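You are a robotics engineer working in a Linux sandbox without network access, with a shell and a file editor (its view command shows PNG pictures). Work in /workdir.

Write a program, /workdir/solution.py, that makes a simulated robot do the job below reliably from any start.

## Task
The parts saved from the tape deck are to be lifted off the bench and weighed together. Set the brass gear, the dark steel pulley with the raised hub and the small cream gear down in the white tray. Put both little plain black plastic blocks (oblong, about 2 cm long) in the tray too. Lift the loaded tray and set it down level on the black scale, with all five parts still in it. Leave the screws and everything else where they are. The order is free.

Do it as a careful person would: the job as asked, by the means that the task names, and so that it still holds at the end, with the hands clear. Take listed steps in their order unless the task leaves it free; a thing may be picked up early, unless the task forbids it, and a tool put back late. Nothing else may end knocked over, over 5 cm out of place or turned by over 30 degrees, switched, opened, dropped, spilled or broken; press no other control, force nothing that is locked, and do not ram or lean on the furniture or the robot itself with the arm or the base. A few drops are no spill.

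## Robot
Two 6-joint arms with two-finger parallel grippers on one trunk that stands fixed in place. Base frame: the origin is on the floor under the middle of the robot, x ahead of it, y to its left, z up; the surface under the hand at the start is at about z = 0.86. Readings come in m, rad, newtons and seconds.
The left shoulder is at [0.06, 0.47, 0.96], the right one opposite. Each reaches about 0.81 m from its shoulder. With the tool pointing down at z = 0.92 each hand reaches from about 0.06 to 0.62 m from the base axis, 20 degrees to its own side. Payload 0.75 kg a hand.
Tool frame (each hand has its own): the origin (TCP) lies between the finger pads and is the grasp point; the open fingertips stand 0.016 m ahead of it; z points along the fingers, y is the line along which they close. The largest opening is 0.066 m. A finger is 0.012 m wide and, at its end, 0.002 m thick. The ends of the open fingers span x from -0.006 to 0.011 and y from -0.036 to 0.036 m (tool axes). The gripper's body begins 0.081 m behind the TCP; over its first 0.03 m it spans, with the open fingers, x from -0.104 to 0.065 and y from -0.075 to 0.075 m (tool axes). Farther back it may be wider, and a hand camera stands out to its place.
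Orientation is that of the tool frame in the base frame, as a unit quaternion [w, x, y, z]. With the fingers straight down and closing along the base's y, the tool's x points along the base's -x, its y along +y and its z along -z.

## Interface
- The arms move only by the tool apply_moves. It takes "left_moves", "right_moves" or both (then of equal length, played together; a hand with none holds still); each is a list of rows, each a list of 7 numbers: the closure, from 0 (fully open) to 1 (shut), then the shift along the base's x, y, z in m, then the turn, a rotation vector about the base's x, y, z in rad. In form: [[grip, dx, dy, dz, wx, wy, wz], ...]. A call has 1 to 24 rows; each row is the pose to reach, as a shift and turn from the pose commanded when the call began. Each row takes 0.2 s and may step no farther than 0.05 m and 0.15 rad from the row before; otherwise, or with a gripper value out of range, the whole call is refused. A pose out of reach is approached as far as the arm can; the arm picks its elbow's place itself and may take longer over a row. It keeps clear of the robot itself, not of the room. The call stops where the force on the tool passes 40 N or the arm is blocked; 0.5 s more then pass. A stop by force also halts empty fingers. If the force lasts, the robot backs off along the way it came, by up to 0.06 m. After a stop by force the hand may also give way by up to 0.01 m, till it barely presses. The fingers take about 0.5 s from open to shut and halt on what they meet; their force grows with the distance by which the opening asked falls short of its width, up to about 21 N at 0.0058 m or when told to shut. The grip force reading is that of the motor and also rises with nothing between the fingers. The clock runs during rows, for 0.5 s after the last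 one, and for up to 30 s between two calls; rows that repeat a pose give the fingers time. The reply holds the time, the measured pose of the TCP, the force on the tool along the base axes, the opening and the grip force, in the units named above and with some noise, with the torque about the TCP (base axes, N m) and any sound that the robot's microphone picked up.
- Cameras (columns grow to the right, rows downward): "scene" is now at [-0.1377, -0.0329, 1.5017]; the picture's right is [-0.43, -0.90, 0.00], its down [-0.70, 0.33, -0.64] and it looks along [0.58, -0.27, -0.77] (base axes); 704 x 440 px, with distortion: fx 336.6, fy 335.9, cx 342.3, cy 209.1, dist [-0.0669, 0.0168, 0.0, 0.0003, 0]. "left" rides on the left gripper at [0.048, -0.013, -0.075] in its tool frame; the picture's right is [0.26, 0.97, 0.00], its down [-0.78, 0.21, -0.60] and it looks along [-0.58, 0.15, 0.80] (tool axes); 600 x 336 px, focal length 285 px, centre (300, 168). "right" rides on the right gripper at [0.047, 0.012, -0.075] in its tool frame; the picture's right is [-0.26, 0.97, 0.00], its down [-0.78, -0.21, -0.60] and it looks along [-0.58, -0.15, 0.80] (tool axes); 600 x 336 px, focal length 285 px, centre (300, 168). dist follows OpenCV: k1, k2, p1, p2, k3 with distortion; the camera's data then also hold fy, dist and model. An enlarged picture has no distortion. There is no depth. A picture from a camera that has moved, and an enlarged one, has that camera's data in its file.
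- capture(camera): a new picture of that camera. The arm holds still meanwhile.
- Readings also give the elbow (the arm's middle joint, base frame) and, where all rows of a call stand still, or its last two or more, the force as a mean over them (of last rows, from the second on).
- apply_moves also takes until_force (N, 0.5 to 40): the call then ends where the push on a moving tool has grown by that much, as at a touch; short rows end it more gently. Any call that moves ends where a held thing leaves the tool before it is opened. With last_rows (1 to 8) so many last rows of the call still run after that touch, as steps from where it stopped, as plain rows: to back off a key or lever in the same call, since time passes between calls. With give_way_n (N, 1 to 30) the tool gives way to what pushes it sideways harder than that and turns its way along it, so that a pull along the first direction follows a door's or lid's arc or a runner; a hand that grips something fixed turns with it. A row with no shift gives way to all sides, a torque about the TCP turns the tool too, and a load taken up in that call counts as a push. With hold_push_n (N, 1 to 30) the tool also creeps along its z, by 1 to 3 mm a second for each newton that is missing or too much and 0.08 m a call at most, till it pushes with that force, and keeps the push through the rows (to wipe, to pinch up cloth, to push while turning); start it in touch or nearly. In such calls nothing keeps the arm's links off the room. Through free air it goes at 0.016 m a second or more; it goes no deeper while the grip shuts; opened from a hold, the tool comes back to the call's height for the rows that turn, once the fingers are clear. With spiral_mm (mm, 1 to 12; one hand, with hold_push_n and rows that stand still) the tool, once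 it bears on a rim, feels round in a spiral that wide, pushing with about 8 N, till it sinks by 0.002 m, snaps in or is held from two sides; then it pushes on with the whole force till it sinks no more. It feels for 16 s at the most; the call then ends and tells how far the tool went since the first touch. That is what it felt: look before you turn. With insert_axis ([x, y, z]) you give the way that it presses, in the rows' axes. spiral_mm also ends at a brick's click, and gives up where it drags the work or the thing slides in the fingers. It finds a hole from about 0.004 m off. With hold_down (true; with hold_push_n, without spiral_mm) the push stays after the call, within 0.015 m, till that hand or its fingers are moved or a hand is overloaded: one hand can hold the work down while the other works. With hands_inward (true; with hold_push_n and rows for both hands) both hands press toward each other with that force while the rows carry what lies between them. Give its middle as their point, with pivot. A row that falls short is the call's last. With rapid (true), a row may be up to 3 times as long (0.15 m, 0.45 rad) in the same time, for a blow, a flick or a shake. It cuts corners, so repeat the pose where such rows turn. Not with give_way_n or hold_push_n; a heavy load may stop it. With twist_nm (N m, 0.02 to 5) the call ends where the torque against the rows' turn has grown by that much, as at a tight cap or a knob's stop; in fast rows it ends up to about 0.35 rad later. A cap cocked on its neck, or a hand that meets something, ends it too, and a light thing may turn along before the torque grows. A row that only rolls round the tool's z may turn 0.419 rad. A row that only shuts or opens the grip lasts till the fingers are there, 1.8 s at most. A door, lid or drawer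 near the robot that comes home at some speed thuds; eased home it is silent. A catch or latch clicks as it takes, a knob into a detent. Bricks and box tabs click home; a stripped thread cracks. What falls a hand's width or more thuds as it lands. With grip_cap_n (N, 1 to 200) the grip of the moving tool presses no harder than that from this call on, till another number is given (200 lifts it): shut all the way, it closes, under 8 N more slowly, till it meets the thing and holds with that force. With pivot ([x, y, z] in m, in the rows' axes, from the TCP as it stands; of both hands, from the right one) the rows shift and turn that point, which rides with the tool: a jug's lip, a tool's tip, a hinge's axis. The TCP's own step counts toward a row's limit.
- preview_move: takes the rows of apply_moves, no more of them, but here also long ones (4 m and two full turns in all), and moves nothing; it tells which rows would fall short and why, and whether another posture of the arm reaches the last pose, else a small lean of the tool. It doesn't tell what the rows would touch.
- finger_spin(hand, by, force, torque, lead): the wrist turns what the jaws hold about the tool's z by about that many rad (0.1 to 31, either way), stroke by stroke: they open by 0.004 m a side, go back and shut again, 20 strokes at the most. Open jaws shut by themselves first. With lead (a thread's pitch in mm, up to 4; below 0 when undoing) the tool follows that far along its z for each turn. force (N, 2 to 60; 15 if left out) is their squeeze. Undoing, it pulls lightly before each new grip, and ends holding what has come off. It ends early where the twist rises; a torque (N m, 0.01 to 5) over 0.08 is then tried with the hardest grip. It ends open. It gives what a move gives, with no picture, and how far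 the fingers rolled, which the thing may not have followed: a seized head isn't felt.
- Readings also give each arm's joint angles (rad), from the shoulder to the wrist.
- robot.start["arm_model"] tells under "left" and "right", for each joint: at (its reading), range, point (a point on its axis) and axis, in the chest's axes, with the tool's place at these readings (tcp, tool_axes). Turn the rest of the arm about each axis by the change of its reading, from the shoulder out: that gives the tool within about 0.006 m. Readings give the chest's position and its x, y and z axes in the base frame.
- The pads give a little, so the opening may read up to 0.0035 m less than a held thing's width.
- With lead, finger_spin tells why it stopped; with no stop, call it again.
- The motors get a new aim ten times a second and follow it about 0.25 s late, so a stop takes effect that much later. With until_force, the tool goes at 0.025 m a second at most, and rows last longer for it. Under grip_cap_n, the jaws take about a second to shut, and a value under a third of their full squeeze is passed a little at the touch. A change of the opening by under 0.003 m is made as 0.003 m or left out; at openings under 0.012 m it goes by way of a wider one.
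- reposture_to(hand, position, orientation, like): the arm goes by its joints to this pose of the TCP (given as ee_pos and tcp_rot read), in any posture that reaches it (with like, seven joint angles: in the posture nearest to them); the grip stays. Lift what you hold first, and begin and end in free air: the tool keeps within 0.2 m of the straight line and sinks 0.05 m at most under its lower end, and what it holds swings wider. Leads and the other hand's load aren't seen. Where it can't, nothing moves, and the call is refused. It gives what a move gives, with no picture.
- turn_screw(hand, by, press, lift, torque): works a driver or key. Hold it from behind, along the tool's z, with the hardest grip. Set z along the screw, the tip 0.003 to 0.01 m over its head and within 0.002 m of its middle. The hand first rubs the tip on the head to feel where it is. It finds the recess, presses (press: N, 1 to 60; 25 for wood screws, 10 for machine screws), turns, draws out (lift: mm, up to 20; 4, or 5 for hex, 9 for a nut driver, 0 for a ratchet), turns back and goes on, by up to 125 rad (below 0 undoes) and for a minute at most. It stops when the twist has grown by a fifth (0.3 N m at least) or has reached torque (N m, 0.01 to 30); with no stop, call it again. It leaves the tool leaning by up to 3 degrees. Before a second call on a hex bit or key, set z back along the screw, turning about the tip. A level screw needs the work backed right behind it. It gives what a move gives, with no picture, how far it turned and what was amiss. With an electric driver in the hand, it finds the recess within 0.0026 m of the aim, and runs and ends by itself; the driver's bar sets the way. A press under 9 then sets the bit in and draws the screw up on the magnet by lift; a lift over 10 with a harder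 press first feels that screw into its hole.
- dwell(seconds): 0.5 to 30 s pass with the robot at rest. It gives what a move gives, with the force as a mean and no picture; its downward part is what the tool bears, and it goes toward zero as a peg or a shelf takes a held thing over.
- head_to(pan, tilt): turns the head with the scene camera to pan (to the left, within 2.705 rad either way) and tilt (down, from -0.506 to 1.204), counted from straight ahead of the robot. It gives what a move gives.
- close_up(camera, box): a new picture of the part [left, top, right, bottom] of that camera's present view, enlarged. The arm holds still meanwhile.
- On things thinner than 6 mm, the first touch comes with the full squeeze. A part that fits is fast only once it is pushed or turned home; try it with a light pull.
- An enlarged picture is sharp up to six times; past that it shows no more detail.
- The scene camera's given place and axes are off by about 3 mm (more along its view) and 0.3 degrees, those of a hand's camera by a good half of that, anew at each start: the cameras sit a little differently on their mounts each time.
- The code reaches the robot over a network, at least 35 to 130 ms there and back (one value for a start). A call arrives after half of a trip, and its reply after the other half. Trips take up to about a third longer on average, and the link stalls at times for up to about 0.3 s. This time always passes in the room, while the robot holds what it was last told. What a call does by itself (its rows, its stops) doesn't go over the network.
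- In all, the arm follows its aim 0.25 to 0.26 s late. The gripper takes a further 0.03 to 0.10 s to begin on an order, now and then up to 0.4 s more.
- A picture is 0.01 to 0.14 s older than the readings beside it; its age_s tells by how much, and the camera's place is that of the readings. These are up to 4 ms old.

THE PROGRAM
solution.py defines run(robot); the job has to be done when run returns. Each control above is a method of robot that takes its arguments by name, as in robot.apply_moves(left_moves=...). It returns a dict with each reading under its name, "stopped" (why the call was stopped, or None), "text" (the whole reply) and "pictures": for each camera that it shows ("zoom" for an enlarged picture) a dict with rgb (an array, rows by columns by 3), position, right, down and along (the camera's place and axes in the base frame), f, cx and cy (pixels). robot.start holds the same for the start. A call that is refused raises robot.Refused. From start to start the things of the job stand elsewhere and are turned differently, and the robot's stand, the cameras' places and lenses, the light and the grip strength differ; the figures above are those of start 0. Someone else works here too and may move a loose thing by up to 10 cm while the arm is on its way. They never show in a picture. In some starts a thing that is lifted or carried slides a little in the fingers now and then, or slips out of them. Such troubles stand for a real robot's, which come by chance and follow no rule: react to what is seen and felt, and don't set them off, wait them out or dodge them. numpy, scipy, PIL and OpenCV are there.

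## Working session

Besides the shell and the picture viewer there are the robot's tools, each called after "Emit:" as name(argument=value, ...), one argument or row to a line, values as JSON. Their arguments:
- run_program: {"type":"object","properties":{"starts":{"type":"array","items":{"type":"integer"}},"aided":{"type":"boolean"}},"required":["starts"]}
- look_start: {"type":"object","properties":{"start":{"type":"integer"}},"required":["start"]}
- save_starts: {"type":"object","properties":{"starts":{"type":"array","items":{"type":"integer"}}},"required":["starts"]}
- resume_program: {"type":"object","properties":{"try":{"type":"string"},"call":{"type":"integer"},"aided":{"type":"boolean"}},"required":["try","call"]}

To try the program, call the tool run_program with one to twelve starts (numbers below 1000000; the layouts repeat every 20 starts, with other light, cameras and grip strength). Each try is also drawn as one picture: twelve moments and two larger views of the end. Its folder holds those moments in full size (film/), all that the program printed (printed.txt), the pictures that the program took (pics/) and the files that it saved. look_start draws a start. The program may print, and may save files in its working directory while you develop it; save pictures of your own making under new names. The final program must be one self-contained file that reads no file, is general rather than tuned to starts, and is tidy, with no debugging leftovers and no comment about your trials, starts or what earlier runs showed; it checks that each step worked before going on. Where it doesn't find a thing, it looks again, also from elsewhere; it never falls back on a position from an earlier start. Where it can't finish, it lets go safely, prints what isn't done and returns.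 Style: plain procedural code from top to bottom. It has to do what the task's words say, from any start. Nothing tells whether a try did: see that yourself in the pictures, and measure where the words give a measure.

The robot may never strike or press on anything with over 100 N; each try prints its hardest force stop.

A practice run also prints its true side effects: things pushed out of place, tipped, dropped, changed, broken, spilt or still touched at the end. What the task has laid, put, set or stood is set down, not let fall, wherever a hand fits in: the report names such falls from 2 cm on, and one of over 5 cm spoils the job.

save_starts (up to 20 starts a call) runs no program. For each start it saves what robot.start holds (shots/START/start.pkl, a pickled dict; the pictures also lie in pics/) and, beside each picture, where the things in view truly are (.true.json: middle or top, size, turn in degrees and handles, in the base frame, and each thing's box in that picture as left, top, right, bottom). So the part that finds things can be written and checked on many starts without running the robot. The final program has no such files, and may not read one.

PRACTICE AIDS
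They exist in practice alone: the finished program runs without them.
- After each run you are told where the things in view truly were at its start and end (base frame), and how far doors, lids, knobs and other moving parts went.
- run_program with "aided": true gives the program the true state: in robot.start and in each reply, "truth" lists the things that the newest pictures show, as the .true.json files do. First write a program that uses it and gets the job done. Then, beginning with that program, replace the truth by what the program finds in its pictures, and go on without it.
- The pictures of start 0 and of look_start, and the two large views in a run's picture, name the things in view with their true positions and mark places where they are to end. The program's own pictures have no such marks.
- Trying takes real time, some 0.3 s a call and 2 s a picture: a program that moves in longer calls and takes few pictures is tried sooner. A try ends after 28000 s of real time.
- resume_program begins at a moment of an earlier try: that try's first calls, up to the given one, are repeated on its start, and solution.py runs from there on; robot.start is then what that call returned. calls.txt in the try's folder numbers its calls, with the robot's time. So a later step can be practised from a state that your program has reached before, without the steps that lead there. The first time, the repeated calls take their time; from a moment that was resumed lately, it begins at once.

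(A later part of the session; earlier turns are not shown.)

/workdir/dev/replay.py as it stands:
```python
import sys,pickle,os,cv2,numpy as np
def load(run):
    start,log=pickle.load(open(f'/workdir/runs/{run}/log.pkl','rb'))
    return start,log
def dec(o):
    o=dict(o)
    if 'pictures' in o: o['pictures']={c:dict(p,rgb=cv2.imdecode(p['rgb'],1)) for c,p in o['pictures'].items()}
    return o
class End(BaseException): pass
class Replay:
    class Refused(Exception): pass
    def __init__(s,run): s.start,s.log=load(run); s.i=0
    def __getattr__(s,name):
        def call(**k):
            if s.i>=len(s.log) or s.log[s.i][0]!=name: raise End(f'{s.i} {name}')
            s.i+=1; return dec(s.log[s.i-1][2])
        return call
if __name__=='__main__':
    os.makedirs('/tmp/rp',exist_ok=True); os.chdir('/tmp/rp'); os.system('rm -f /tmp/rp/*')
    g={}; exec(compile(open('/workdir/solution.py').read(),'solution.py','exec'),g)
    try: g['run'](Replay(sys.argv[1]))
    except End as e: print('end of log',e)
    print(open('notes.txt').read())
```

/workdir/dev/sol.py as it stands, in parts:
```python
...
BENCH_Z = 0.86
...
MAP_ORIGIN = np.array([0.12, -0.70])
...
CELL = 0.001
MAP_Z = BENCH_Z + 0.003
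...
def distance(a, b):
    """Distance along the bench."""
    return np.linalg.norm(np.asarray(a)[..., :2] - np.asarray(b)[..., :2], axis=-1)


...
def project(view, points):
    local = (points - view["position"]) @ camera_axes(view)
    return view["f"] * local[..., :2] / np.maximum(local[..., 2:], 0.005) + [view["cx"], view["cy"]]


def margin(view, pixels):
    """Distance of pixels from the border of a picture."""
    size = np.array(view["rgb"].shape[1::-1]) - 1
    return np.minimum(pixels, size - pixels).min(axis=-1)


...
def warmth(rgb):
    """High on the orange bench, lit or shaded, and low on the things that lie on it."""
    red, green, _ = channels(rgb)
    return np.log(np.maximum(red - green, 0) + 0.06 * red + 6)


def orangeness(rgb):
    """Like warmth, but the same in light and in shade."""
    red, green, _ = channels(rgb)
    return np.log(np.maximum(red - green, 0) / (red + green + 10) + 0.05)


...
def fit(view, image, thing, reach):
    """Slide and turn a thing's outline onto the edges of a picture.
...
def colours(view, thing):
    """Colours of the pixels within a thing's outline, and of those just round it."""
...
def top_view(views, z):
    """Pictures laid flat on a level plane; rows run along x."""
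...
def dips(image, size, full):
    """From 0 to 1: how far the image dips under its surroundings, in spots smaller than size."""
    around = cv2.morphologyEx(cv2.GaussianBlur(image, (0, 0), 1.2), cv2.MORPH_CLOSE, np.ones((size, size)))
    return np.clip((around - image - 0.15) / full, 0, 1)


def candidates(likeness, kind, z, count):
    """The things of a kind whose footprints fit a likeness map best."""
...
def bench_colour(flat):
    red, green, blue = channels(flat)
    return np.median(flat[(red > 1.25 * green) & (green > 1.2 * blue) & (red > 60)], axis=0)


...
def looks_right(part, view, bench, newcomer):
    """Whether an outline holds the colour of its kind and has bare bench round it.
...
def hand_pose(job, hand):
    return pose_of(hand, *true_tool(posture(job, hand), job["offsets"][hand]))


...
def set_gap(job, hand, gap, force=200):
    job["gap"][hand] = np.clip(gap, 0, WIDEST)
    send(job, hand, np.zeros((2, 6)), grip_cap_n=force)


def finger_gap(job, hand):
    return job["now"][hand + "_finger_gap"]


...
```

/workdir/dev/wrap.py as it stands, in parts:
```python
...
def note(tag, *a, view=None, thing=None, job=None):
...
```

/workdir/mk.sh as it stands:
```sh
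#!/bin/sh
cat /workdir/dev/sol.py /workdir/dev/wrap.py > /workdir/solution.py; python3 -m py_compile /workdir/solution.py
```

```bash
cd /workdir; cat > dev/drop.py <<'EOF'

# ---- fault injection: lose the load in mid-carry
_carry, _move, _S = carry, move, {'left': None, 'seen': set()}
PART_P, TRAY_P = 0.7, 0.0
def carry(job, hand, goal, middle, radius):
    rng = _S.setdefault('rng', np.random.default_rng(int(abs(job['robot'].start['left_ee_pos'][0]) * 1e4)))
    key = 'tray' if radius > 0.1 else len(job['fetched'])
    _S['left'] = None
    if key not in _S['seen']:
        _S['seen'].add(key)
        if rng.random() < (TRAY_P if key == 'tray' else PART_P):
            _S['left'] = rng.integers(0, int(distance(hand_pose(job, hand), goal) / 0.06) + 2)
    ok = _carry(job, hand, goal, middle, radius); _S['left'] = None
    return ok
def move(job, hand, goal, step=0.04):
    ok = _move(job, hand, goal, step)
    if _S['left'] is not None:
        _S['left'] -= 1
        if _S['left'] < 0:
            _S['left'] = None; old = job['gap'][hand]; note('DROP', hand_pose(job, hand)[:3])
            set_gap(job, hand, finger_gap(job, hand) + 0.008); set_gap(job, hand, old)
            return False
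    return ok
EOF
cat dev/sol.py dev/wrap.py dev/drop.py > solution.py; python3 -m py_compile solution.py
```

```text
(no output)
```

Emit:
run_program(
  starts=[402,410,411,412,414,416],
  aided=true,
)

```text
start 402: the program ran to its end; ended at 462 s after 407 calls; force stops 0; side effects: none; picture: runs/018_start402/film.png
truly, at the start (base frame, m): brass gear middle [0.227, 0.067, 0.866], turned 97.0 degrees; drip tray top [0.275, -0.103, 0.863], turned -178.0 degrees; drive pulley middle [0.313, 0.233, 0.867], turned -157.0 degrees; nylon pinion middle [0.43, 0.105, 0.866], turned 25.0 degrees; catch block middle [0.476, -0.164, 0.864], turned 37.0 degrees; drip tray middle [0.275, -0.103, 0.868], turned -178.0 degrees; catch block middle [0.407, -0.064, 0.864], turned 48.0 degrees; parts scale middle [0.288, -0.329, 0.869], turned -26.0 degrees; push rivet middle [0.524, -0.144, 0.863], turned -37.0 degrees; 3 x 10 mm flange screw middle [0.535, -0.173, 0.863], turned 41.0 degrees; thin panel nut middle [0.539, -0.148, 0.861], turned -72.0 degrees; 3.5 x 8 mm mushroom head screw middle [0.549, -0.153, 0.863], turned -58.0 degrees; 4.5 x 6 mm washer screw middle [0.547, -0.117, 0.866], turned -127.0 degrees; universal joint middle [0.556, -0.141, 0.867], turned 86.0 degrees; parts scale tare button middle [0.301, -0.43, 0.879], slid to -0.0 (shut 0.0, open 0.002); 3.5 x 4 mm flange screw middle [0.548, -0.103, 0.864], turned -90.0 degrees
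truly, at the end (base frame, m): brass gear middle [0.254, -0.015, 0.866], turned 94.0 degrees; drip tray top [0.283, -0.319, 0.881], turned 155.0 degrees; drive pulley middle [0.326, -0.339, 0.889], turned 123.0 degrees; nylon pinion middle [0.267, -0.306, 0.888], turned 6.0 degrees; catch block middle [0.237, -0.285, 0.886], turned -103.0 degrees; drip tray middle [0.283, -0.319, 0.886], turned 155.0 degrees; catch block middle [0.224, -0.328, 0.886], turned -51.0 degrees; parts scale middle [0.288, -0.329, 0.869], turned -26.0 degrees; parts scale tare button middle [0.301, -0.43, 0.879], slid to -0.0 (shut 0.0, open 0.002); wire basket middle [0.38, 0.35, 0.894], turned -90.0 degrees; felt oil applicator middle [0.28, -0.71, 0.886], turned -90.0 degrees; bath start key middle [0.498, 0.515, 0.901], slid to -0.0 (shut 0.0, open 0.002); bath timer middle [0.492, 0.61, 0.895], turned to 0.0 degrees (shut -45.0, open 45.0); bath lid middle [0.568, 0.56, 0.992], turned to -0.0 degrees (shut 0.0, open 100.0); input selector middle [0.525, -0.57, 0.891], turned to -55.0 degrees (shut -55.0, open 55.0); flat screwdriver middle [0.475, -0.68, 0.875], turned -87.0 degrees
truly, parts that move: parts scale tare button slides from 0 (shut) to 2 (open) mm: -0 at the start, -0 to -0 on the way, -0 at the end; bath lid turns from 0 (shut) to 100 (open) degrees: -0 at the start, -0 to -0 on the way, -0 at the end; input selector turns from -55 (shut) to 55 (open) degrees: -55 at the start, -55 to -55 on the way, -55 at the end; volume knob turns from -135 (shut) to 135 (open) degrees: -135 at the start, -135 to -135 on the way, -135 at the end; bath start key slides from 0 (shut) to 2 (open) mm: -0 at the start, -0 to -0 on the way, -0 at the end; bath timer turns from -45 (shut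) to 45 (open) degrees: 0 at the start, 0 to 0 on the way, 0 at the end
Not done: a gear is not seen in the tray

start 410: the program ran to its end; ended at 423 s after 410 calls; force stops 0; side effects: none; picture: runs/018_start410/film.png
truly, at the start (base frame, m): brass gear middle [0.289, 0.081, 0.866], turned -73.0 degrees; drip tray top [0.281, -0.103, 0.863], turned 153.0 degrees; drive pulley middle [0.35, 0.225, 0.867], turned -93.0 degrees; nylon pinion middle [0.406, 0.13, 0.866], turned -179.0 degrees; catch block middle [0.489, -0.136, 0.864], turned 130.0 degrees; drip tray middle [0.281, -0.103, 0.868], turned 153.0 degrees; catch block middle [0.295, 0.023, 0.864], turned -112.0 degrees; parts scale middle [0.345, -0.336, 0.869], turned -180.0 degrees; parts scale tare button middle [0.29, -0.25, 0.879], slid to -0.0 (shut 0.0, open 0.002); 3 x 10 mm flange screw middle [0.535, -0.173, 0.863], turned 41.0 degrees; thin panel nut middle [0.539, -0.148, 0.861], turned -72.0 degrees; 4.5 x 6 mm washer screw middle [0.547, -0.117, 0.866], turned -127.0 degrees; 3.5 x 8 mm mushroom head screw middle [0.549, -0.153, 0.863], turned -58.0 degrees; universal joint middle [0.556, -0.141, 0.867], turned 86.0 degrees; 3.5 x 4 mm flange screw middle [0.548, -0.103, 0.864], turned -90.0 degrees; 5 x 6 mm washer screw middle [0.553, -0.108, 0.865], turned -167.0 degrees
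truly, at the end (base frame, m): brass gear middle [0.392, -0.352, 0.888], turned -151.0 degrees; drip tray top [0.338, -0.358, 0.881], turned -180.0 degrees; drive pulley middle [0.294, -0.371, 0.889], turned -108.0 degrees; nylon pinion middle [0.348, -0.357, 0.888], turned -156.0 degrees; catch block middle [0.381, -0.396, 0.886], turned 30.0 degrees; drip tray middle [0.338, -0.358, 0.886], turned -180.0 degrees; catch block middle [0.303, -0.33, 0.886], turned -15.0 degrees; parts scale middle [0.345, -0.336, 0.869], turned -180.0 degrees; wire basket middle [0.38, 0.35, 0.894], turned -90.0 degrees; felt oil applicator middle [0.28, -0.71, 0.886], turned -90.0 degrees; bath start key middle [0.498, 0.515, 0.901], slid to -0.0 (shut 0.0, open 0.002); jug of deionised water middle [0.34, 0.77, 0.994], turned 0.0 degrees; bath timer middle [0.492, 0.61, 0.895], turned to 0.0 degrees (shut -45.0, open 45.0); input selector middle [0.525, -0.57, 0.891], turned to -55.0 degrees (shut -55.0, open 55.0); parts scale tare button middle [0.29, -0.25, 0.879], slid to -0.0 (shut 0.0, open 0.002); bath lid middle [0.568, 0.56, 0.992], turned to -0.0 degrees (shut 0.0, open 100.0)
truly, parts that move: parts scale tare button slides from 0 (shut) to 2 (open) mm: -0 at the start, -0 to -0 on the way, -0 at the end; bath start key slides from 0 (shut) to 2 (open) mm: -0 at the start, -0 to -0 on the way, -0 at the end; bath timer turns from -45 (shut) to 45 (open) degrees: 0 at the start, 0 to 0 on the way, 0 at the end; bath lid turns from 0 (shut) to 100 (open) degrees: -0 at the start, -0 to -0 on the way, -0 at the end; input selector turns from -55 (shut) to 55 (open) degrees: -55 at the start, -55 to -55 on the way, -55 at the end; volume knob turns from -135 (shut) to 135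 (open) degrees: -135 at the start, -135 to -135 on the way, -135 at the end; joint yoke turns from -40 (shut) to 40 (open) degrees: 2.2 at the start, 2.2 to 2.2 on the way, 2.2 at the end; inner nylon roller turns from 0 (shut) to 360 (open) degrees: -0 at the start, -0 to -0 on the way, -0 at the end
The tray stands on the scale with all five parts in it.

start 411: the program ran to its end; ended at 369 s after 354 calls; force stops 0; side effects: none; picture: runs/018_start411/film.png
truly, at the start (base frame, m): brass gear middle [0.258, 0.11, 0.866], turned 13.0 degrees; drip tray top [0.277, -0.097, 0.863], turned -84.0 degrees; drive pulley middle [0.394, 0.178, 0.867], turned -176.0 degrees; nylon pinion middle [0.465, 0.174, 0.866], turned 27.0 degrees; catch block middle [0.434, -0.082, 0.864], turned -98.0 degrees; drip tray middle [0.277, -0.097, 0.868], turned -84.0 degrees; catch block middle [0.398, -0.062, 0.864], turned 135.0 degrees; parts scale middle [0.313, -0.424, 0.869], turned -11.0 degrees; stripped tape transport middle [0.515, 0.05, 0.868], turned -87.0 degrees; wire basket middle [0.38, 0.35, 0.894], turned -90.0 degrees; channel bracket middle [0.559, -0.031, 0.864], turned -81.0 degrees; 4.5 x 6 mm washer screw middle [0.547, -0.117, 0.866], turned -127.0 degrees; universal joint middle [0.556, -0.141, 0.867], turned 86.0 degrees; 5 x 6 mm washer screw middle [0.553, -0.108, 0.865], turned -167.0 degrees; joint yoke middle [0.569, -0.147, 0.867], turned to 2.2 degrees (shut -40.0, open 40.0); sponge middle [0.51, 0.33, 0.876]
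truly, at the end (base frame, m): brass gear middle [0.268, -0.417, 0.888], turned -90.0 degrees; drip tray top [0.313, -0.411, 0.881], turned 169.0 degrees; drive pulley middle [0.359, -0.412, 0.889], turned 30.0 degrees; nylon pinion middle [0.313, -0.421, 0.888], turned -109.0 degrees; catch block middle [0.34, -0.452, 0.886], turned 163.0 degrees; drip tray middle [0.313, -0.411, 0.886], turned 169.0 degrees; catch block middle [0.286, -0.382, 0.886], turned 152.0 degrees; parts scale middle [0.313, -0.424, 0.869], turned -11.0 degrees; parts scale tare button middle [0.35, -0.519, 0.879], slid to -0.0 (shut 0.0, open 0.002); wire basket middle [0.38, 0.35, 0.894], turned -90.0 degrees; felt oil applicator middle [0.28, -0.71, 0.886], turned -90.0 degrees; bath start key middle [0.498, 0.515, 0.901], slid to -0.0 (shut 0.0, open 0.002); bath timer middle [0.492, 0.61, 0.895], turned to 0.0 degrees (shut -45.0, open 45.0); bath lid middle [0.568, 0.56, 0.992], turned to -0.0 degrees (shut 0.0, open 100.0); input selector middle [0.525, -0.57, 0.891], turned to -55.0 degrees (shut -55.0, open 55.0); flat screwdriver middle [0.475, -0.68, 0.875], turned -87.0 degrees
truly, parts that move: joint yoke turns from -40 (shut) to 40 (open) degrees: 2.2 at the start, 2.2 to 2.2 on the way, 2.2 at the end; bath start key slides from 0 (shut) to 2 (open) mm: -0 at the start, -0 to -0 on the way, -0 at the end; bath lid turns from 0 (shut) to 100 (open) degrees: -0 at the start, -0 to -0 on the way, -0 at the end; parts scale tare button slides from 0 (shut) to 2 (open) mm: -0 at the start, -0 to -0 on the way, -0 at the end; input selector turns from -55 (shut) to 55 (open) degrees: -55 at the start, -55 to -55 on the way, -55 at the end; volume knob turns from -135 (shut) to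 135 (open) degrees: -135 at the start, -135 to -135 on the way, -135 at the end; bath timer turns from -45 (shut) to 45 (open) degrees: 0 at the start, 0 to 0 on the way, 0 at the end; dryer start key slides from 0 (shut) to 2 (open) mm: -0 at the start, -0 to -0 on the way, -0 at the end
The tray stands on the scale with all five parts in it.

start 412: the program ran to its end; ended at 468 s after 447 calls; force stops 1, the hardest at 43 N; side effects: none; picture: runs/018_start412/film.png
truly, at the start (base frame, m): brass gear middle [0.253, 0.136, 0.866], turned -129.0 degrees; drip tray top [0.303, -0.093, 0.863], turned -169.0 degrees; drive pulley middle [0.375, 0.182, 0.867], turned -54.0 degrees; nylon pinion middle [0.394, 0.116, 0.866], turned -9.0 degrees; catch block middle [0.453, -0.102, 0.864], turned 140.0 degrees; drip tray middle [0.303, -0.093, 0.868], turned -169.0 degrees; catch block middle [0.324, 0.05, 0.864], turned 128.0 degrees; parts scale middle [0.331, -0.404, 0.869], turned -9.0 degrees; 3 x 10 mm flange screw middle [0.535, -0.173, 0.863], turned 41.0 degrees; push rivet middle [0.524, -0.144, 0.863], turned -37.0 degrees; 3 x 8 mm flange screw middle [0.524, -0.132, 0.863], turned 158.0 degrees; thin panel nut middle [0.539, -0.148, 0.861], turned -72.0 degrees; 3.5 x 8 mm mushroom head screw middle [0.549, -0.153, 0.863], turned -58.0 degrees; universal joint middle [0.556, -0.141, 0.867], turned 86.0 degrees; 4.5 x 6 mm washer screw middle [0.547, -0.117, 0.866], turned -127.0 degrees; joint yoke middle [0.569, -0.147, 0.867], turned to 2.2 degrees (shut -40.0, open 40.0)
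truly, at the end (base frame, m): brass gear middle [0.263, -0.019, 0.866], turned -171.0 degrees; drip tray top [0.327, -0.396, 0.881], turned 171.0 degrees; drive pulley middle [0.348, -0.381, 0.889], turned -153.0 degrees; nylon pinion middle [0.293, -0.414, 0.888], turned -72.0 degrees; catch block middle [0.323, -0.402, 0.885], turned -147.0 degrees; drip tray middle [0.327, -0.396, 0.886], turned 171.0 degrees; catch block middle [0.363, -0.426, 0.886], turned 160.0 degrees; parts scale middle [0.331, -0.404, 0.869], turned -9.0 degrees; parts scale tare button middle [0.372, -0.497, 0.879], slid to -0.0 (shut 0.0, open 0.002); wire basket middle [0.38, 0.35, 0.894], turned -90.0 degrees; felt oil applicator middle [0.28, -0.71, 0.886], turned -90.0 degrees; bath start key middle [0.498, 0.515, 0.901], slid to -0.0 (shut 0.0, open 0.002); jug of deionised water middle [0.34, 0.77, 0.994], turned 0.0 degrees; bath timer middle [0.492, 0.61, 0.895], turned to 0.0 degrees (shut -45.0, open 45.0); bath lid middle [0.568, 0.56, 0.992], turned to -0.0 degrees (shut 0.0, open 100.0); input selector middle [0.525, -0.57, 0.891], turned to -55.0 degrees (shut -55.0, open 55.0)
truly, parts that move: joint yoke turns from -40 (shut) to 40 (open) degrees: 2.2 at the start, 2.2 to 2.2 on the way, 2.2 at the end; parts scale tare button slides from 0 (shut) to 2 (open) mm: -0 at the start, -0 to -0 on the way, -0 at the end; bath start key slides from 0 (shut) to 2 (open) mm: -0 at the start, -0 to -0 on the way, -0 at the end; bath timer turns from -45 (shut) to 45 (open) degrees: 0 at the start, 0 to 0 on the way, 0 at the end; bath lid turns from 0 (shut) to 100 (open) degrees: -0 at the start, -0 to -0 on the way, -0 at the end; input selector turns from -55 (shut) to 55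 (open) degrees: -55 at the start, -55 to -55 on the way, -55 at the end; volume knob turns from -135 (shut) to 135 (open) degrees: -135 at the start, -135 to -135 on the way, -135 at the end
Not done: a gear is not seen in the tray

start 414: the program ran to its end; ended at 338 s after 334 calls; force stops 0; side effects: none; picture: runs/018_start414/film.png
truly, at the start (base frame, m): brass gear middle [0.337, 0.136, 0.866], turned 177.0 degrees; drip tray top [0.335, -0.034, 0.863], turned 65.0 degrees; drive pulley middle [0.284, 0.306, 0.867], turned 157.0 degrees; nylon pinion middle [0.531, 0.196, 0.866], turned -115.0 degrees; catch block middle [0.515, -0.016, 0.864], turned 171.0 degrees; drip tray middle [0.335, -0.034, 0.868], turned 65.0 degrees; catch block middle [0.421, 0.163, 0.864], turned -174.0 degrees; parts scale middle [0.37, -0.297, 0.869], turned -173.0 degrees; parts scale tare button middle [0.305, -0.218, 0.879], slid to -0.0 (shut 0.0, open 0.002); wire basket middle [0.43, 0.4, 0.894], turned -90.0 degrees; stripped tape transport middle [0.565, 0.1, 0.868], turned -87.0 degrees; 3 x 8 mm flange screw middle [0.574, -0.082, 0.863], turned 158.0 degrees; push rivet middle [0.574, -0.094, 0.863], turned -37.0 degrees; 3 x 10 mm flange screw middle [0.585, -0.123, 0.863], turned 41.0 degrees; thin panel nut middle [0.589, -0.098, 0.861], turned -72.0 degrees; 4.5 x 6 mm washer screw middle [0.597, -0.067, 0.866], turned -127.0 degrees
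truly, at the end (base frame, m): brass gear middle [0.325, -0.304, 0.888], turned 84.0 degrees; drip tray top [0.368, -0.309, 0.881], turned 7.0 degrees; drive pulley middle [0.391, -0.296, 0.889], turned 79.0 degrees; nylon pinion middle [0.42, -0.331, 0.888], turned -94.0 degrees; catch block middle [0.362, -0.347, 0.886], turned 105.0 degrees; drip tray middle [0.368, -0.309, 0.886], turned 7.0 degrees; catch block middle [0.418, -0.274, 0.886], turned 114.0 degrees; parts scale middle [0.37, -0.297, 0.869], turned -173.0 degrees; felt oil applicator middle [0.33, -0.66, 0.886], turned -90.0 degrees; wire basket middle [0.43, 0.4, 0.894], turned -90.0 degrees; tin of oiled felt middle [0.43, -0.705, 0.866], turned -90.0 degrees; parts scale tare button middle [0.305, -0.218, 0.879], slid to -0.0 (shut 0.0, open 0.002); flat screwdriver middle [0.525, -0.63, 0.875], turned -87.0 degrees; bath start key middle [0.548, 0.565, 0.901], slid to -0.0 (shut 0.0, open 0.002); input selector middle [0.575, -0.52, 0.891], turned to -55.0 degrees (shut -55.0, open 55.0); volume knob middle [0.575, -0.585, 0.891], turned to -135.0 degrees (shut -135.0, open 135.0)
truly, parts that move: parts scale tare button slides from 0 (shut) to 2 (open) mm: -0 at the start, -0 to -0 on the way, -0 at the end; bath start key slides from 0 (shut) to 2 (open) mm: -0 at the start, -0 to -0 on the way, -0 at the end; input selector turns from -55 (shut) to 55 (open) degrees: -55 at the start, -55 to -55 on the way, -55 at the end; volume knob turns from -135 (shut) to 135 (open) degrees: -135 at the start, -135 to -135 on the way, -135 at the end; joint yoke turns from -40 (shut) to 40 (open) degrees: 2.2 at the start, 2.2 to 2.2 on the way, 2.2 at the end; bath timer turns from -45 (shut) to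 45 (open) degrees: 0 at the start, 0 to 0 on the way, 0 at the end
The tray stands on the scale with all five parts in it.

start 416: the program ran to its end; ended at 502 s after 503 calls; force stops 0; side effects: joint yoke was changed; picture: runs/018_start416/film.png
truly, at the start (base frame, m): brass gear middle [0.395, 0.042, 0.866], turned -113.0 degrees; drip tray top [0.396, -0.088, 0.863], turned -172.0 degrees; drive pulley middle [0.318, 0.235, 0.867], turned 135.0 degrees; nylon pinion middle [0.539, 0.233, 0.866], turned -156.0 degrees; catch block middle [0.537, -0.106, 0.864], turned 175.0 degrees; drip tray middle [0.396, -0.088, 0.868], turned -172.0 degrees; catch block middle [0.422, 0.139, 0.864], turned 176.0 degrees; parts scale middle [0.346, -0.323, 0.869], turned -108.0 degrees; parts scale tare button middle [0.247, -0.349, 0.879], slid to -0.0 (shut 0.0, open 0.002); stripped tape transport middle [0.565, 0.1, 0.868], turned -87.0 degrees; 4.5 x 6 mm washer screw middle [0.597, -0.067, 0.866], turned -127.0 degrees; universal joint middle [0.606, -0.091, 0.867], turned 86.0 degrees; 5 x 6 mm washer screw middle [0.603, -0.058, 0.865], turned -167.0 degrees; joint yoke middle [0.619, -0.097, 0.867], turned to 2.2 degrees (shut -40.0, open 40.0); wire basket middle [0.43, 0.4, 0.894], turned -90.0 degrees; channel bracket middle [0.609, 0.019, 0.864], turned -81.0 degrees
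truly, at the end (base frame, m): brass gear middle [0.395, 0.042, 0.866], turned -113.0 degrees; drip tray top [0.359, -0.328, 0.881], turned -108.0 degrees; drive pulley middle [0.394, 0.014, 0.87], turned 112.0 degrees; nylon pinion middle [0.371, -0.329, 0.888], turned -118.0 degrees; catch block middle [0.394, -0.289, 0.886], turned 159.0 degrees; drip tray middle [0.359, -0.328, 0.886], turned -108.0 degrees; catch block middle [0.332, -0.361, 0.886], turned -108.0 degrees; parts scale middle [0.346, -0.323, 0.869], turned -108.0 degrees; parts scale tare button middle [0.247, -0.349, 0.879], slid to -0.0 (shut 0.0, open 0.002); felt oil applicator middle [0.33, -0.66, 0.886], turned -90.0 degrees; wire basket middle [0.43, 0.4, 0.894], turned -90.0 degrees; bath start key middle [0.548, 0.565, 0.901], slid to -0.0 (shut 0.0, open 0.002); tin of oiled felt middle [0.43, -0.705, 0.866], turned -90.0 degrees; flat screwdriver middle [0.525, -0.63, 0.875], turned -87.0 degrees; input selector middle [0.575, -0.52, 0.891], turned to -55.0 degrees (shut -55.0, open 55.0); jug of deionised water middle [0.39, 0.82, 0.994], turned 0.0 degrees
truly, parts that move: parts scale tare button slides from 0 (shut) to 2 (open) mm: -0 at the start, -0 to -0 on the way, -0 at the end; joint yoke turns from -40 (shut) to 40 (open) degrees: 2.2 at the start, 2.2 to 16.6 on the way, 16.5 at the end; bath start key slides from 0 (shut) to 2 (open) mm: -0 at the start, -0 to -0 on the way, -0 at the end; bath lid turns from 0 (shut) to 100 (open) degrees: -0 at the start, -0 to -0 on the way, -0 at the end; input selector turns from -55 (shut) to 55 (open) degrees: -55 at the start, -55 to -55 on the way, -55 at the end; volume knob turns from -135 (shut) to 135 (open) degrees: -135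 at the start, -135 to -135 on the way, -135 at the end; dryer start key slides from 0 (shut) to 2 (open) mm: -0 at the start, -0 to -0 on the way, -0 at the end; bath timer turns from -45 (shut) to 45 (open) degrees: 0 at the start, 0 to 0 on the way, 0 at the end
Not done: a pulley is not seen in the tray; a gear is not seen in the tray
```

```bash
cd /workdir; ./mk.sh; for s in 402 412; do grep "DROP\|survey\|search\|STOP" runs/018_start$s/notes.txt | cut -c1-130 | head -16; echo; done;  grep -v "in tray\|again\|\] tray" runs/018_start416/notes.txt | cut -c1-140 | head -48; ls runs/018_start402/m* runs/018_start412/m* runs/018_start416/m* | xargs -n1 basename | tr '\n' ' '
```

```text
[12] survey pulley 0.311 0.237, gear 0.223 0.071, pinion 0.427 0.109, block 0.404 -0.060, block 0.473 -0.160,
[38] DROP [0.307 0.081 0.897]
[53] survey pulley 0.305 0.078, gear 0.223 0.071, pinion 0.427 0.109, block 0.404 -0.060, block 0.472 -0.160,
[106] survey gear 0.223 0.071, pinion 0.427 0.109, block 0.404 -0.060, block 0.473 -0.160,
[125] survey pinion 0.427 0.109, block 0.404 -0.060, block 0.472 -0.160,
[147] DROP [ 0.255 -0.096  0.894]
[163] survey block 0.404 -0.060, block 0.472 -0.160,
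[212] survey block 0.472 -0.160,
[232] DROP [ 0.444 -0.142  0.902]
[246] survey block 0.429 -0.160,
[308] search left 0
[310] search left 0
[312] search left 0
[314] search left 0
[317] search right 0
[319] search right 0

[12] survey pulley 0.374 0.184, gear 0.253 0.138, pinion 0.393 0.118, block 0.323 0.052, block 0.452 -0.100,
[38] DROP [0.365 0.101 0.894]
[53] survey pulley 0.358 0.107, gear 0.253 0.138, block 0.323 0.052, block 0.452 -0.100,
[98] survey gear 0.253 0.138, pinion 0.393 0.118, block 0.323 0.052, block 0.452 -0.100,
[118] DROP [ 0.265 -0.037  0.894]
[134] survey pinion 0.393 0.118, block 0.323 0.052, block 0.452 -0.100,
[182] survey block 0.323 0.052, block 0.452 -0.100,
[235] survey block 0.452 -0.100,
[257] DROP [ 0.311 -0.077  0.899]
[283] search left 0
[285] search left 0
[287] search left 0
[289] search left 0
[292] search right 0
[294] search right 0
[296] search right 0

[12] survey pulley 0.316 0.236, gear 0.392 0.042, pinion 0.537 0.234, block 0.419 0.140, block 0.535 -0.106,
[12] plan pulley l0.0:8.0 l0.2:8.8 l0.3:3.7 l0.5:2.9 l0.6:3.4
[19] calib left [ 1.756 -0.305  1.052 -3.276 -2.501  1.567] [ 1.333 -2.556  0.111] 191
[19] transfer left [ 0.316  0.236  0.86  -0.742  0.5    0.   ] [ 0.422 -0.075  0.864 -1.334  0.5   -0.   ]
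[23] sight pulley [-2.   4.9  0. ] 0.6914
[32] down [ 2.776 -1.17  -0.035] [ 0.491  0.271 -0.162]
[33] sight pulley [ 2.563 -2.647  0.   ] 0.69
[34] gap 0.0376 0.039 33.1
[39] DROP [0.394 0.015 0.894]
[54] survey pinion 0.537 0.234, block 0.419 0.140, block 0.535 -0.106,
[54] plan pinion l0.0:8.0 l0.2:8.7 l0.3:2.3 l0.5:2.1 l0.6:2.7
[54] transfer left [ 0.538  0.234  0.86  -0.46   0.5    0.   ] [ 0.394 -0.088  0.864 -1.382  0.5   -0.   ]
[58] sight pinion [ -4.2 -10.5   0. ] 0.03325
[71] survey pinion 0.600 0.197, block 0.419 0.140, block 0.535 -0.106,
[71] plan pinion l0.3:2.3 l0.5:2.1 l0.6:2.8
[71] transfer left [ 0.6    0.197  0.86  -0.968  0.5    0.   ] [ 0.394 -0.088  0.864 -1.382  0.5   -0.   ]
[75] sight pinion [-0.725 -1.737  0.   ] 0.7849
[86] down [ 0.126 -0.937 -0.547] [ 0.336 -0.18  -0.154]
[87] sight pinion [ 0.625 -0.5    0.   ] 0.7034
[88] gap 0.0243 0.025 32.8
[108] set [ 0.8 -5.1  1.7] [0.453 0.535 0.226]
[122] survey block 0.419 0.140, block 0.535 -0.106,
[122] plan block l0.0:8.2 l0.2:3.9 l0.3:2.9 l0.5:4.0 l0.6:4.8
[122] transfer left [ 0.42   0.14   0.86  -1.633  0.35   0.   ] [ 0.346 -0.067  0.864 -1.432  0.35  -0.   ]
[126] sight block [0.449 3.525 0.   ] 0.735
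[136] down [ 0.287 -0.927  0.062] [-0.303  0.013  0.104]
[137] sight block [ 0.281 -0.703  0.   ] 0.7155
[138] gap 0.0148 0.0165 7.9
[151] set [ 0.08  -3.053  2.215] [0.397 0.255 0.379]
[165] survey block 0.535 -0.106,
[165] plan block r0.3:3.2 r0.5:4.0 r0.6:4.8
[171] calib right [-1.7 -0.5  0.2  4.4  1.  -1.4] [ 2.333 -0.444 -2.   ] 223
[171] transfer right [ 0.535 -0.106  0.86  -0.125  0.35   0.   ] [ 0.441 -0.1    0.864  0.071  0.35  -0.   ]
[175] sight block [ 0.481 -1.625  0.   ] 0.8988
[184] down [-1.133  2.143  2.181] [0.476 0.392 0.284]
[185] sight block [-1.   0.5  0. ] 0.8143
[186] gap 0.0087 0.0095 15.3
[190] DROP [ 0.479 -0.098  0.902]
[216] search left 0
[218] search left 0
[220] search left 0
[222] search left 1
[223] survey block 0.494 -0.072,
[223] plan block r0.2:4.2 r0.3:5.6 r0.5:7.7 r0.6:9.6
[223] transfer right [ 0.494 -0.072  0.86   0.598  0.2    0.   ] [ 0.44  -0.101  0.864  0.07   0.2   -0.   ]
[227] sight block [ 0.555 -2.138  0.   ] 0.7829
[236] down [0.166 2.621 1.674] [0.112 0.703 0.252]
[237] sight block [-0.625 -0.625  0.   ] 0.7603
m012.jpg m053.jpg m106.jpg m125.jpg m163.jpg m212.jpg m246.jpg m012.jpg m053.jpg m098.jpg m134.jpg m182.jpg m235.jpg m312.jpg m012.jpg m054.jpg m071.jpg m122.jpg m165.jpg m223.jpg m295.jpg m357.jpg m365.jpg m373.jpg m381.jpg 
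```

```bash
cd /workdir; grep -v "in tray\|again\|\] tray" runs/018_start416/notes.txt | cut -c1-130 | sed -n '49,90p' | grep -v "search.* 0$"; grep -v "in tray\|again\|\] tray" runs/018_start402/notes.txt | sed -n '/^\[106/,/^\[125/p' | cut -c1-130; grep STOP -B3 runs/018_start412/notes.txt | cut -c1-130; python3 - <<'EOF'
import cv2,numpy as np
ims=[]
for f,c in [('402/m125',(0.25,-0.02)),('412/m053',(0.37,0.11)),('412/m134',(0.26,-0.02)),('416/m054',(0.39,0.02)),('416/m223',(0.49,-0.07)),('416/m295',(0.56,-0.07))]:
    im=cv2.imread('runs/018_start%s.jpg'%f); r=int(640-(c[0]-0.12)*1000); q=int(1160-(c[1]+0.7)*1000)
    ims.append(cv2.resize(im[max(r-80,0):r+80,q-80:q+80],(320,320),interpolation=cv2.INTER_CUBIC))
cv2.imwrite('/tmp/t.png',np.hstack(ims))
EOF
```

```text
[238] gap 0.0163 0.0165 7.9
[256] set [-1.786  0.821  1.315] [-0.23   0.223  0.286]
[294] search right 1
[295] survey pulley 0.644 -0.129,
[295] plan pulley r0.6:16.7
[295] transfer right [ 0.644 -0.129  0.86   0.278  0.62   0.   ] [ 0.425 -0.063  0.864  1.189  0.62   0.   ]
[300] sight pulley [-1.425  0.055  0.   ] 0.5432
[310] down [3.013 0.176 2.277] [ 0.103  0.17  -0.076]
[311] sight pulley [-5.3  0.4  0. ] 0.4414
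[325] down [-3.699  1.612  2.341] [ 0.563 -0.01  -0.445]
[326] sight pulley [ 2.    -2.375  0.   ] 0.3924
[340] down [ 0.869 -0.298  3.898] [-0.486  0.534  0.179]
[341] sight pulley [-0.613 -2.208  0.   ] 0.4049
[342] gap 0 0.039 24.6
[357] survey pulley 0.679 -0.115,
[357] plan pulley
[365] survey pulley 0.679 -0.115,
[365] plan pulley
[373] survey pulley 0.679 -0.115,
[373] plan pulley
[381] survey pulley 0.679 -0.115,
[381] plan pulley
[106] survey gear 0.223 0.071, pinion 0.427 0.109, block 0.404 -0.060, block 0.473 -0.160,
[106] plan gear l0.0:20.3 l0.2:1.7 l0.3:2.2 l0.5:2.8 l0.6:3.3 r0.2:1.5 r0.3:2.2 r0.5:3.0 r0.6:3.7
[106] transfer right [0.223 0.071 0.86  1.278 0.2   0.   ] [ 0.233 -0.11   0.864  0.424  0.2   -0.   ]
[111] sight gear [-3.7 -4.9  0. ] 0.05824
[125] survey pinion 0.427 0.109, block 0.404 -0.060, block 0.472 -0.160,
[312] survey block 0.513 -0.703,
[312] plan block r0.0:7.0 r0.2:7.6 r0.3:8.0 r0.5:9.4 r0.6:11.0
[312] transfer right [ 0.513 -0.703  0.86  -0.312  0.     0.   ] [ 0.263 -0.075  0.864  1.796  0.     0.   ]
[317] STOPPED stopped in row 1 (right hand): the force on the tool passed its limit at 43 N (the readings are from after the stop)
```

View /tmp/t.png

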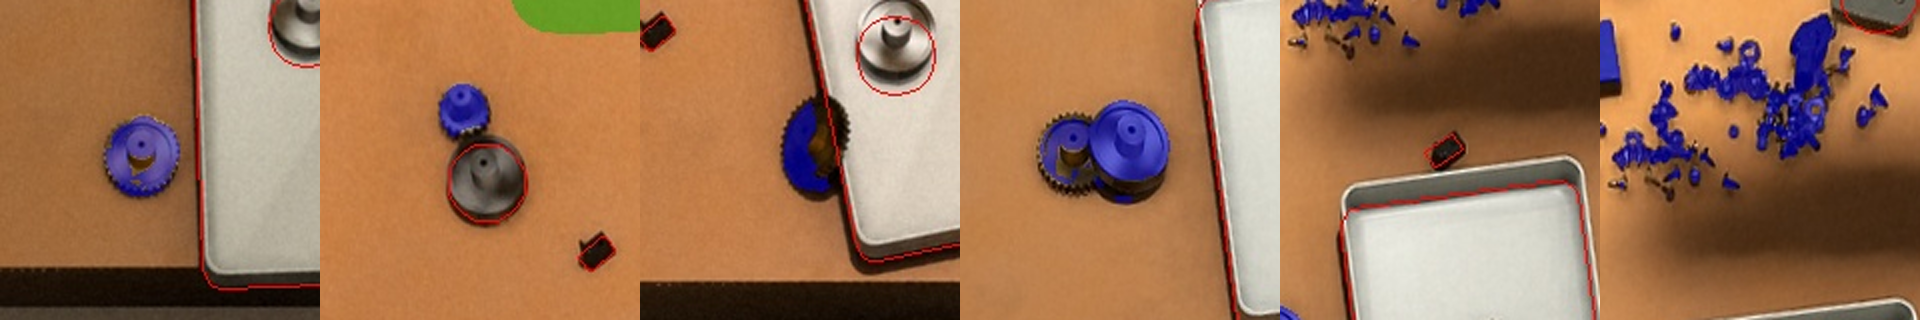

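```bash
cd /workdir; cat > dev/surv.py <<'EOF'
"""collect the pictures of every survey and hand search by replaying runs with their own program"""
import sys; sys.path.insert(0,'/workdir/dev')
from replay import *
cv2.setNumThreads(1)
os.makedirs('/workdir/dev/surv',exist_ok=True)
def enc(v): return dict({k:x for k,x in v.items() if k!='read'},rgb=cv2.imencode('.png',v['rgb'])[1])
for r in sys.argv[1:]:
    os.makedirs('/tmp/rp_'+r,exist_ok=True); os.chdir('/tmp/rp_'+r)
    g={}; exec(compile(open(f'/workdir/runs/{r}/solution.py').read(),'solution.py','exec'),g)
    R=Replay(r); out=[]; old=g['find_loose']
    def truth():
        T={}
        for n,k,o in R.log[max(R.i-10,0):R.i]:
            for t in o.get('truth',[]):
                if 'centre' in t and t['name'] in ('brass gear','drive pulley','nylon pinion','catch block'): T[t['name']+str(t['size'][1])]=t
        return list(T.values())
    def find_loose(job,views,flat,*a):
        pre=[dict(p) for p in job['loose']]; old(job,views,flat,*a)
        out.append(dict(run=r,n=R.i,views=[enc(v) for v in views],wide=enc(job['wide']),truth=truth(),found=[dict(p) for p in job['loose']],
            **{k:pickle.loads(pickle.dumps(job[k])) for k in ('tray','scale','loaded','fetched','failed')}))
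    g.update(find_loose=find_loose,note=lambda *a,**k:None,print=lambda *a:None)
    try: g['_run'](R)
    except End as e: print('end',r,e)
    pickle.dump(out,open(f'/workdir/dev/surv/{r}.pkl','wb')); print(r,len(out),end='; ')
EOF
L=$(ls runs | grep "^01[678]_"); (python3 dev/surv.py $(echo "$L" | awk 'NR%2') & python3 dev/surv.py $(echo "$L" | awk 'NR%2==0'); wait); echo; grep -v "in tray\|again" runs/018_start402/notes.txt | tail -8 | cut -c1-100
```

```text
016_start304 8; 016_start306 7; 016_start317 7; 016_start319 29; 017_start303 8; 017_start308 8; 017_start313 8; 017_start316 7; 018_start402 28; 018_start411 8; 018_start414 8; 016_start300 7; 016_start305 7; 016_start308 11; 016_start318 8; 017_start301 7; 017_start307 13; 017_start309 7; 017_start315 7; 017_start319 7; 018_start410 11; 018_start412 38; 018_start416 45; 
[351] search right 0
[362] tray [ 0.277 -0.102  0.86 ] 2.216 0.9565
[362] weigh 2.406 [ 0.279 -0.161  0.864  0.039  0.     0.   ] [ 0.262 -0.366  0.882 -0.437  0.     0
[367] hover 
[376] down [ 1.028 -1.108 -1.628] [ 0.311 -0.235  0.325]
[377] gap 0.0021
[395] set [-0.152 -2.273  1.351] [-0.371 -0.033  0.158]
[407] tray [ 0.281 -0.316  0.878] 154.8 0.9184
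```

```bash
cd /workdir; cat > /tmp/d.py <<'EOF'
import sys,pickle,numpy as np,cv2
g={'note':lambda *a,**k:None}; exec(open('/workdir/dev/sol.py').read(),g); globals().update(g)
def dec(v): return dict(v,rgb=cv2.imdecode(v['rgb'],1))
for r,idx in (('018_start402',[4,-1]),('018_start412',[-1]),('017_start307',[2])):
    S=pickle.load(open(f'/workdir/dev/surv/{r}.pkl','rb'))
    for i in idx:
        s=S[i]; views=[dec(v) for v in s['views']]; flat=top_view(views,MAP_Z); warm=warmth(flat); bench=bench_colour(flat)
        print(r,s['n'],'found',[p['kind'] for p in s['found']],'loaded',[p['kind'] for p in s['loaded']],[(t['name'][:9],t['centre']) for t in s['truth']])
        for part in candidates(dips(warm,51,.5),'gear',BENCH_Z,6):
            k=np.argmax([margin(v,project(v,part['place'])) for v in views]); part=fit(views[k],warmth(views[k]['rgb']),part,0.004)
            ok=looks_right(part,views[k],bench,True); w,a=colours(views[k],part); own=np.median(w,axis=0)
            if min(distance(t['centre'],part['place']) for t in s['truth'])<0.02: print('  ',np.round(part['place'],3),'like %.2f share %.2f edge %.2f clear %.2f'%(part['like'],part['share'],part['edge'],part.get('clear',-1)),own,np.median(a,axis=0),ok)
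EOF
python3 /tmp/d.py; grep "survey\|search" runs/017_start307/notes.txt | cut -c1-130
```

```text
018_start402 163 found ['block', 'block'] loaded ['pulley', 'pinion'] [('brass gea', [0.254, -0.015, 0.866]), ('drive pul', [0.323, -0.098, 0.871]), ('nylon pin', [0.254, -0.096, 0.87]), ('catch blo', [0.476, -0.164, 0.864]), ('catch blo', [0.407, -0.064, 0.864])]
018_start402 407 found [] loaded ['pulley', 'pinion', 'block', 'block'] [('brass gea', [0.254, -0.015, 0.866]), ('drive pul', [0.326, -0.339, 0.889]), ('nylon pin', [0.267, -0.306, 0.888]), ('catch blo', [0.237, -0.285, 0.886]), ('catch blo', [0.224, -0.328, 0.886])]
018_start412 447 found [] loaded ['pulley', 'pinion', 'block', 'block'] [('brass gea', [0.263, -0.019, 0.866]), ('drive pul', [0.348, -0.381, 0.889]), ('nylon pin', [0.293, -0.414, 0.888]), ('catch blo', [0.323, -0.402, 0.885]), ('catch blo', [0.363, -0.426, 0.886])]
017_start307 110 found ['pinion', 'block'] loaded ['gear', 'pulley'] [('brass gea', [0.312, -0.068, 0.87]), ('drive pul', [0.246, -0.056, 0.871]), ('nylon pin', [0.427, -0.011, 0.866]), ('catch blo', [0.458, -0.136, 0.864]), ('catch blo', [0.419, 0.05, 0.864])]
   [ 0.42  -0.005  0.86 ] like 0.67 share 0.33 edge 0.28 clear 1.00 [155. 121.  76.] [207. 137.  79.] False
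[12] survey pulley 0.332 0.223, gear 0.257 0.228, pinion 0.423 -0.011, block 0.414 0.049,
[63] survey gear 0.257 0.228, pinion 0.423 -0.011, block 0.414 0.049,
[110] survey pinion 0.423 -0.011, block 0.414 0.049,
[161] survey block 0.414 0.049,
[178] survey block 0.409 0.111,
[240] search left 0
[242] search left 0
[244] search left 0
[246] search left 1
[247] survey block 0.455 -0.131,
```

```bash
cd /workdir; cat > /tmp/d.py <<'EOF'
import sys,pickle,numpy as np,cv2
g={'note':lambda *a,**k:None}; exec(open('/workdir/dev/sol.py').read(),g); globals().update(g)
def dec(v): return dict(v,rgb=cv2.imdecode(v['rgb'],1))
ims=[]
for r,i,c in (('018_start402',-1,(0.254,-0.015)),('018_start412',-1,(0.263,-0.019)),('018_start402',0,(0.227,0.067)),('017_start307',0,(0.458,-0.136))):
    s=pickle.load(open(f'/workdir/dev/surv/{r}.pkl','rb'))[i]; views=[dec(v) for v in s['views']]; flat=top_view(views,MAP_Z); warm=warmth(flat); bench=bench_colour(flat)
    a,b=np.int32((np.array(c)-MAP_ORIGIN)/CELL); sl=np.s_[a-50:a+50,b-50:b+50]
    L=[dips(warm,51,.5),dips(orangeness(flat),51,.4),dips(warm,21,.7)]
    ims.append(np.hstack([flat[sl][...,::-1]]+[np.dstack([np.uint8(l[sl]*255)]*3) for l in L]))
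    if '307' in r:
        for part in candidates(L[2],'block',BENCH_Z,14):
            k=np.argmax([margin(v,project(v,part['place'])) for v in views]); part=fit(views[k],warmth(views[k]['rgb']),part,0.004)
            ok=looks_right(part,views[k],bench,False); w,a=colours(views[k],part); own=np.median(w,axis=0)
            print('  ',np.round(part['place'],3),'like %.2f share %.2f edge %.2f clear %.2f'%(part['like'],part['share'],part['edge'],part.get('clear',-1)),own,np.median(a,axis=0),ok)
cv2.imwrite('/tmp/t.png',cv2.resize(np.vstack([np.hstack(ims[:2]),np.hstack(ims[2:])]),None,fx=2,fy=2))
EOF
python3 /tmp/d.py | head -7
```

```text
   [0.414 0.049 0.86 ] like 0.94 share 1.00 edge 0.77 clear 1.00 [34. 21. 10.] [202. 131.  75.] True
   [ 0.454 -0.136  0.86 ] like 0.91 share 1.00 edge 0.73 clear 0.69 [34. 27. 19.] [117.5  72.   40.5] False
   [ 0.242 -0.694  0.86 ] like 0.84 share 0.00 edge 0.01 clear 1.00 [251. 164.  91.] [249.  160.5  88. ] False
   [ 0.124 -0.59   0.86 ] like 0.81 share 0.58 edge 0.42 clear 0.54 [41. 38. 34.] [48. 39. 34.] False
   [ 0.724 -0.393  0.86 ] like 0.79 share 1.00 edge 0.75 clear 1.00 [109.5  71.   41. ] [204.  79.  50.] False
   [ 0.724 -0.415  0.86 ] like 0.77 share 1.00 edge 0.81 clear 1.00 [117.   83.   51.5] [210.  80.  50.] False
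   [ 0.692 -0.288  0.86 ] like 0.76 share 0.55 edge 0.41 clear 1.00 [139.  92.  51.] [193. 123.  67.] False
```

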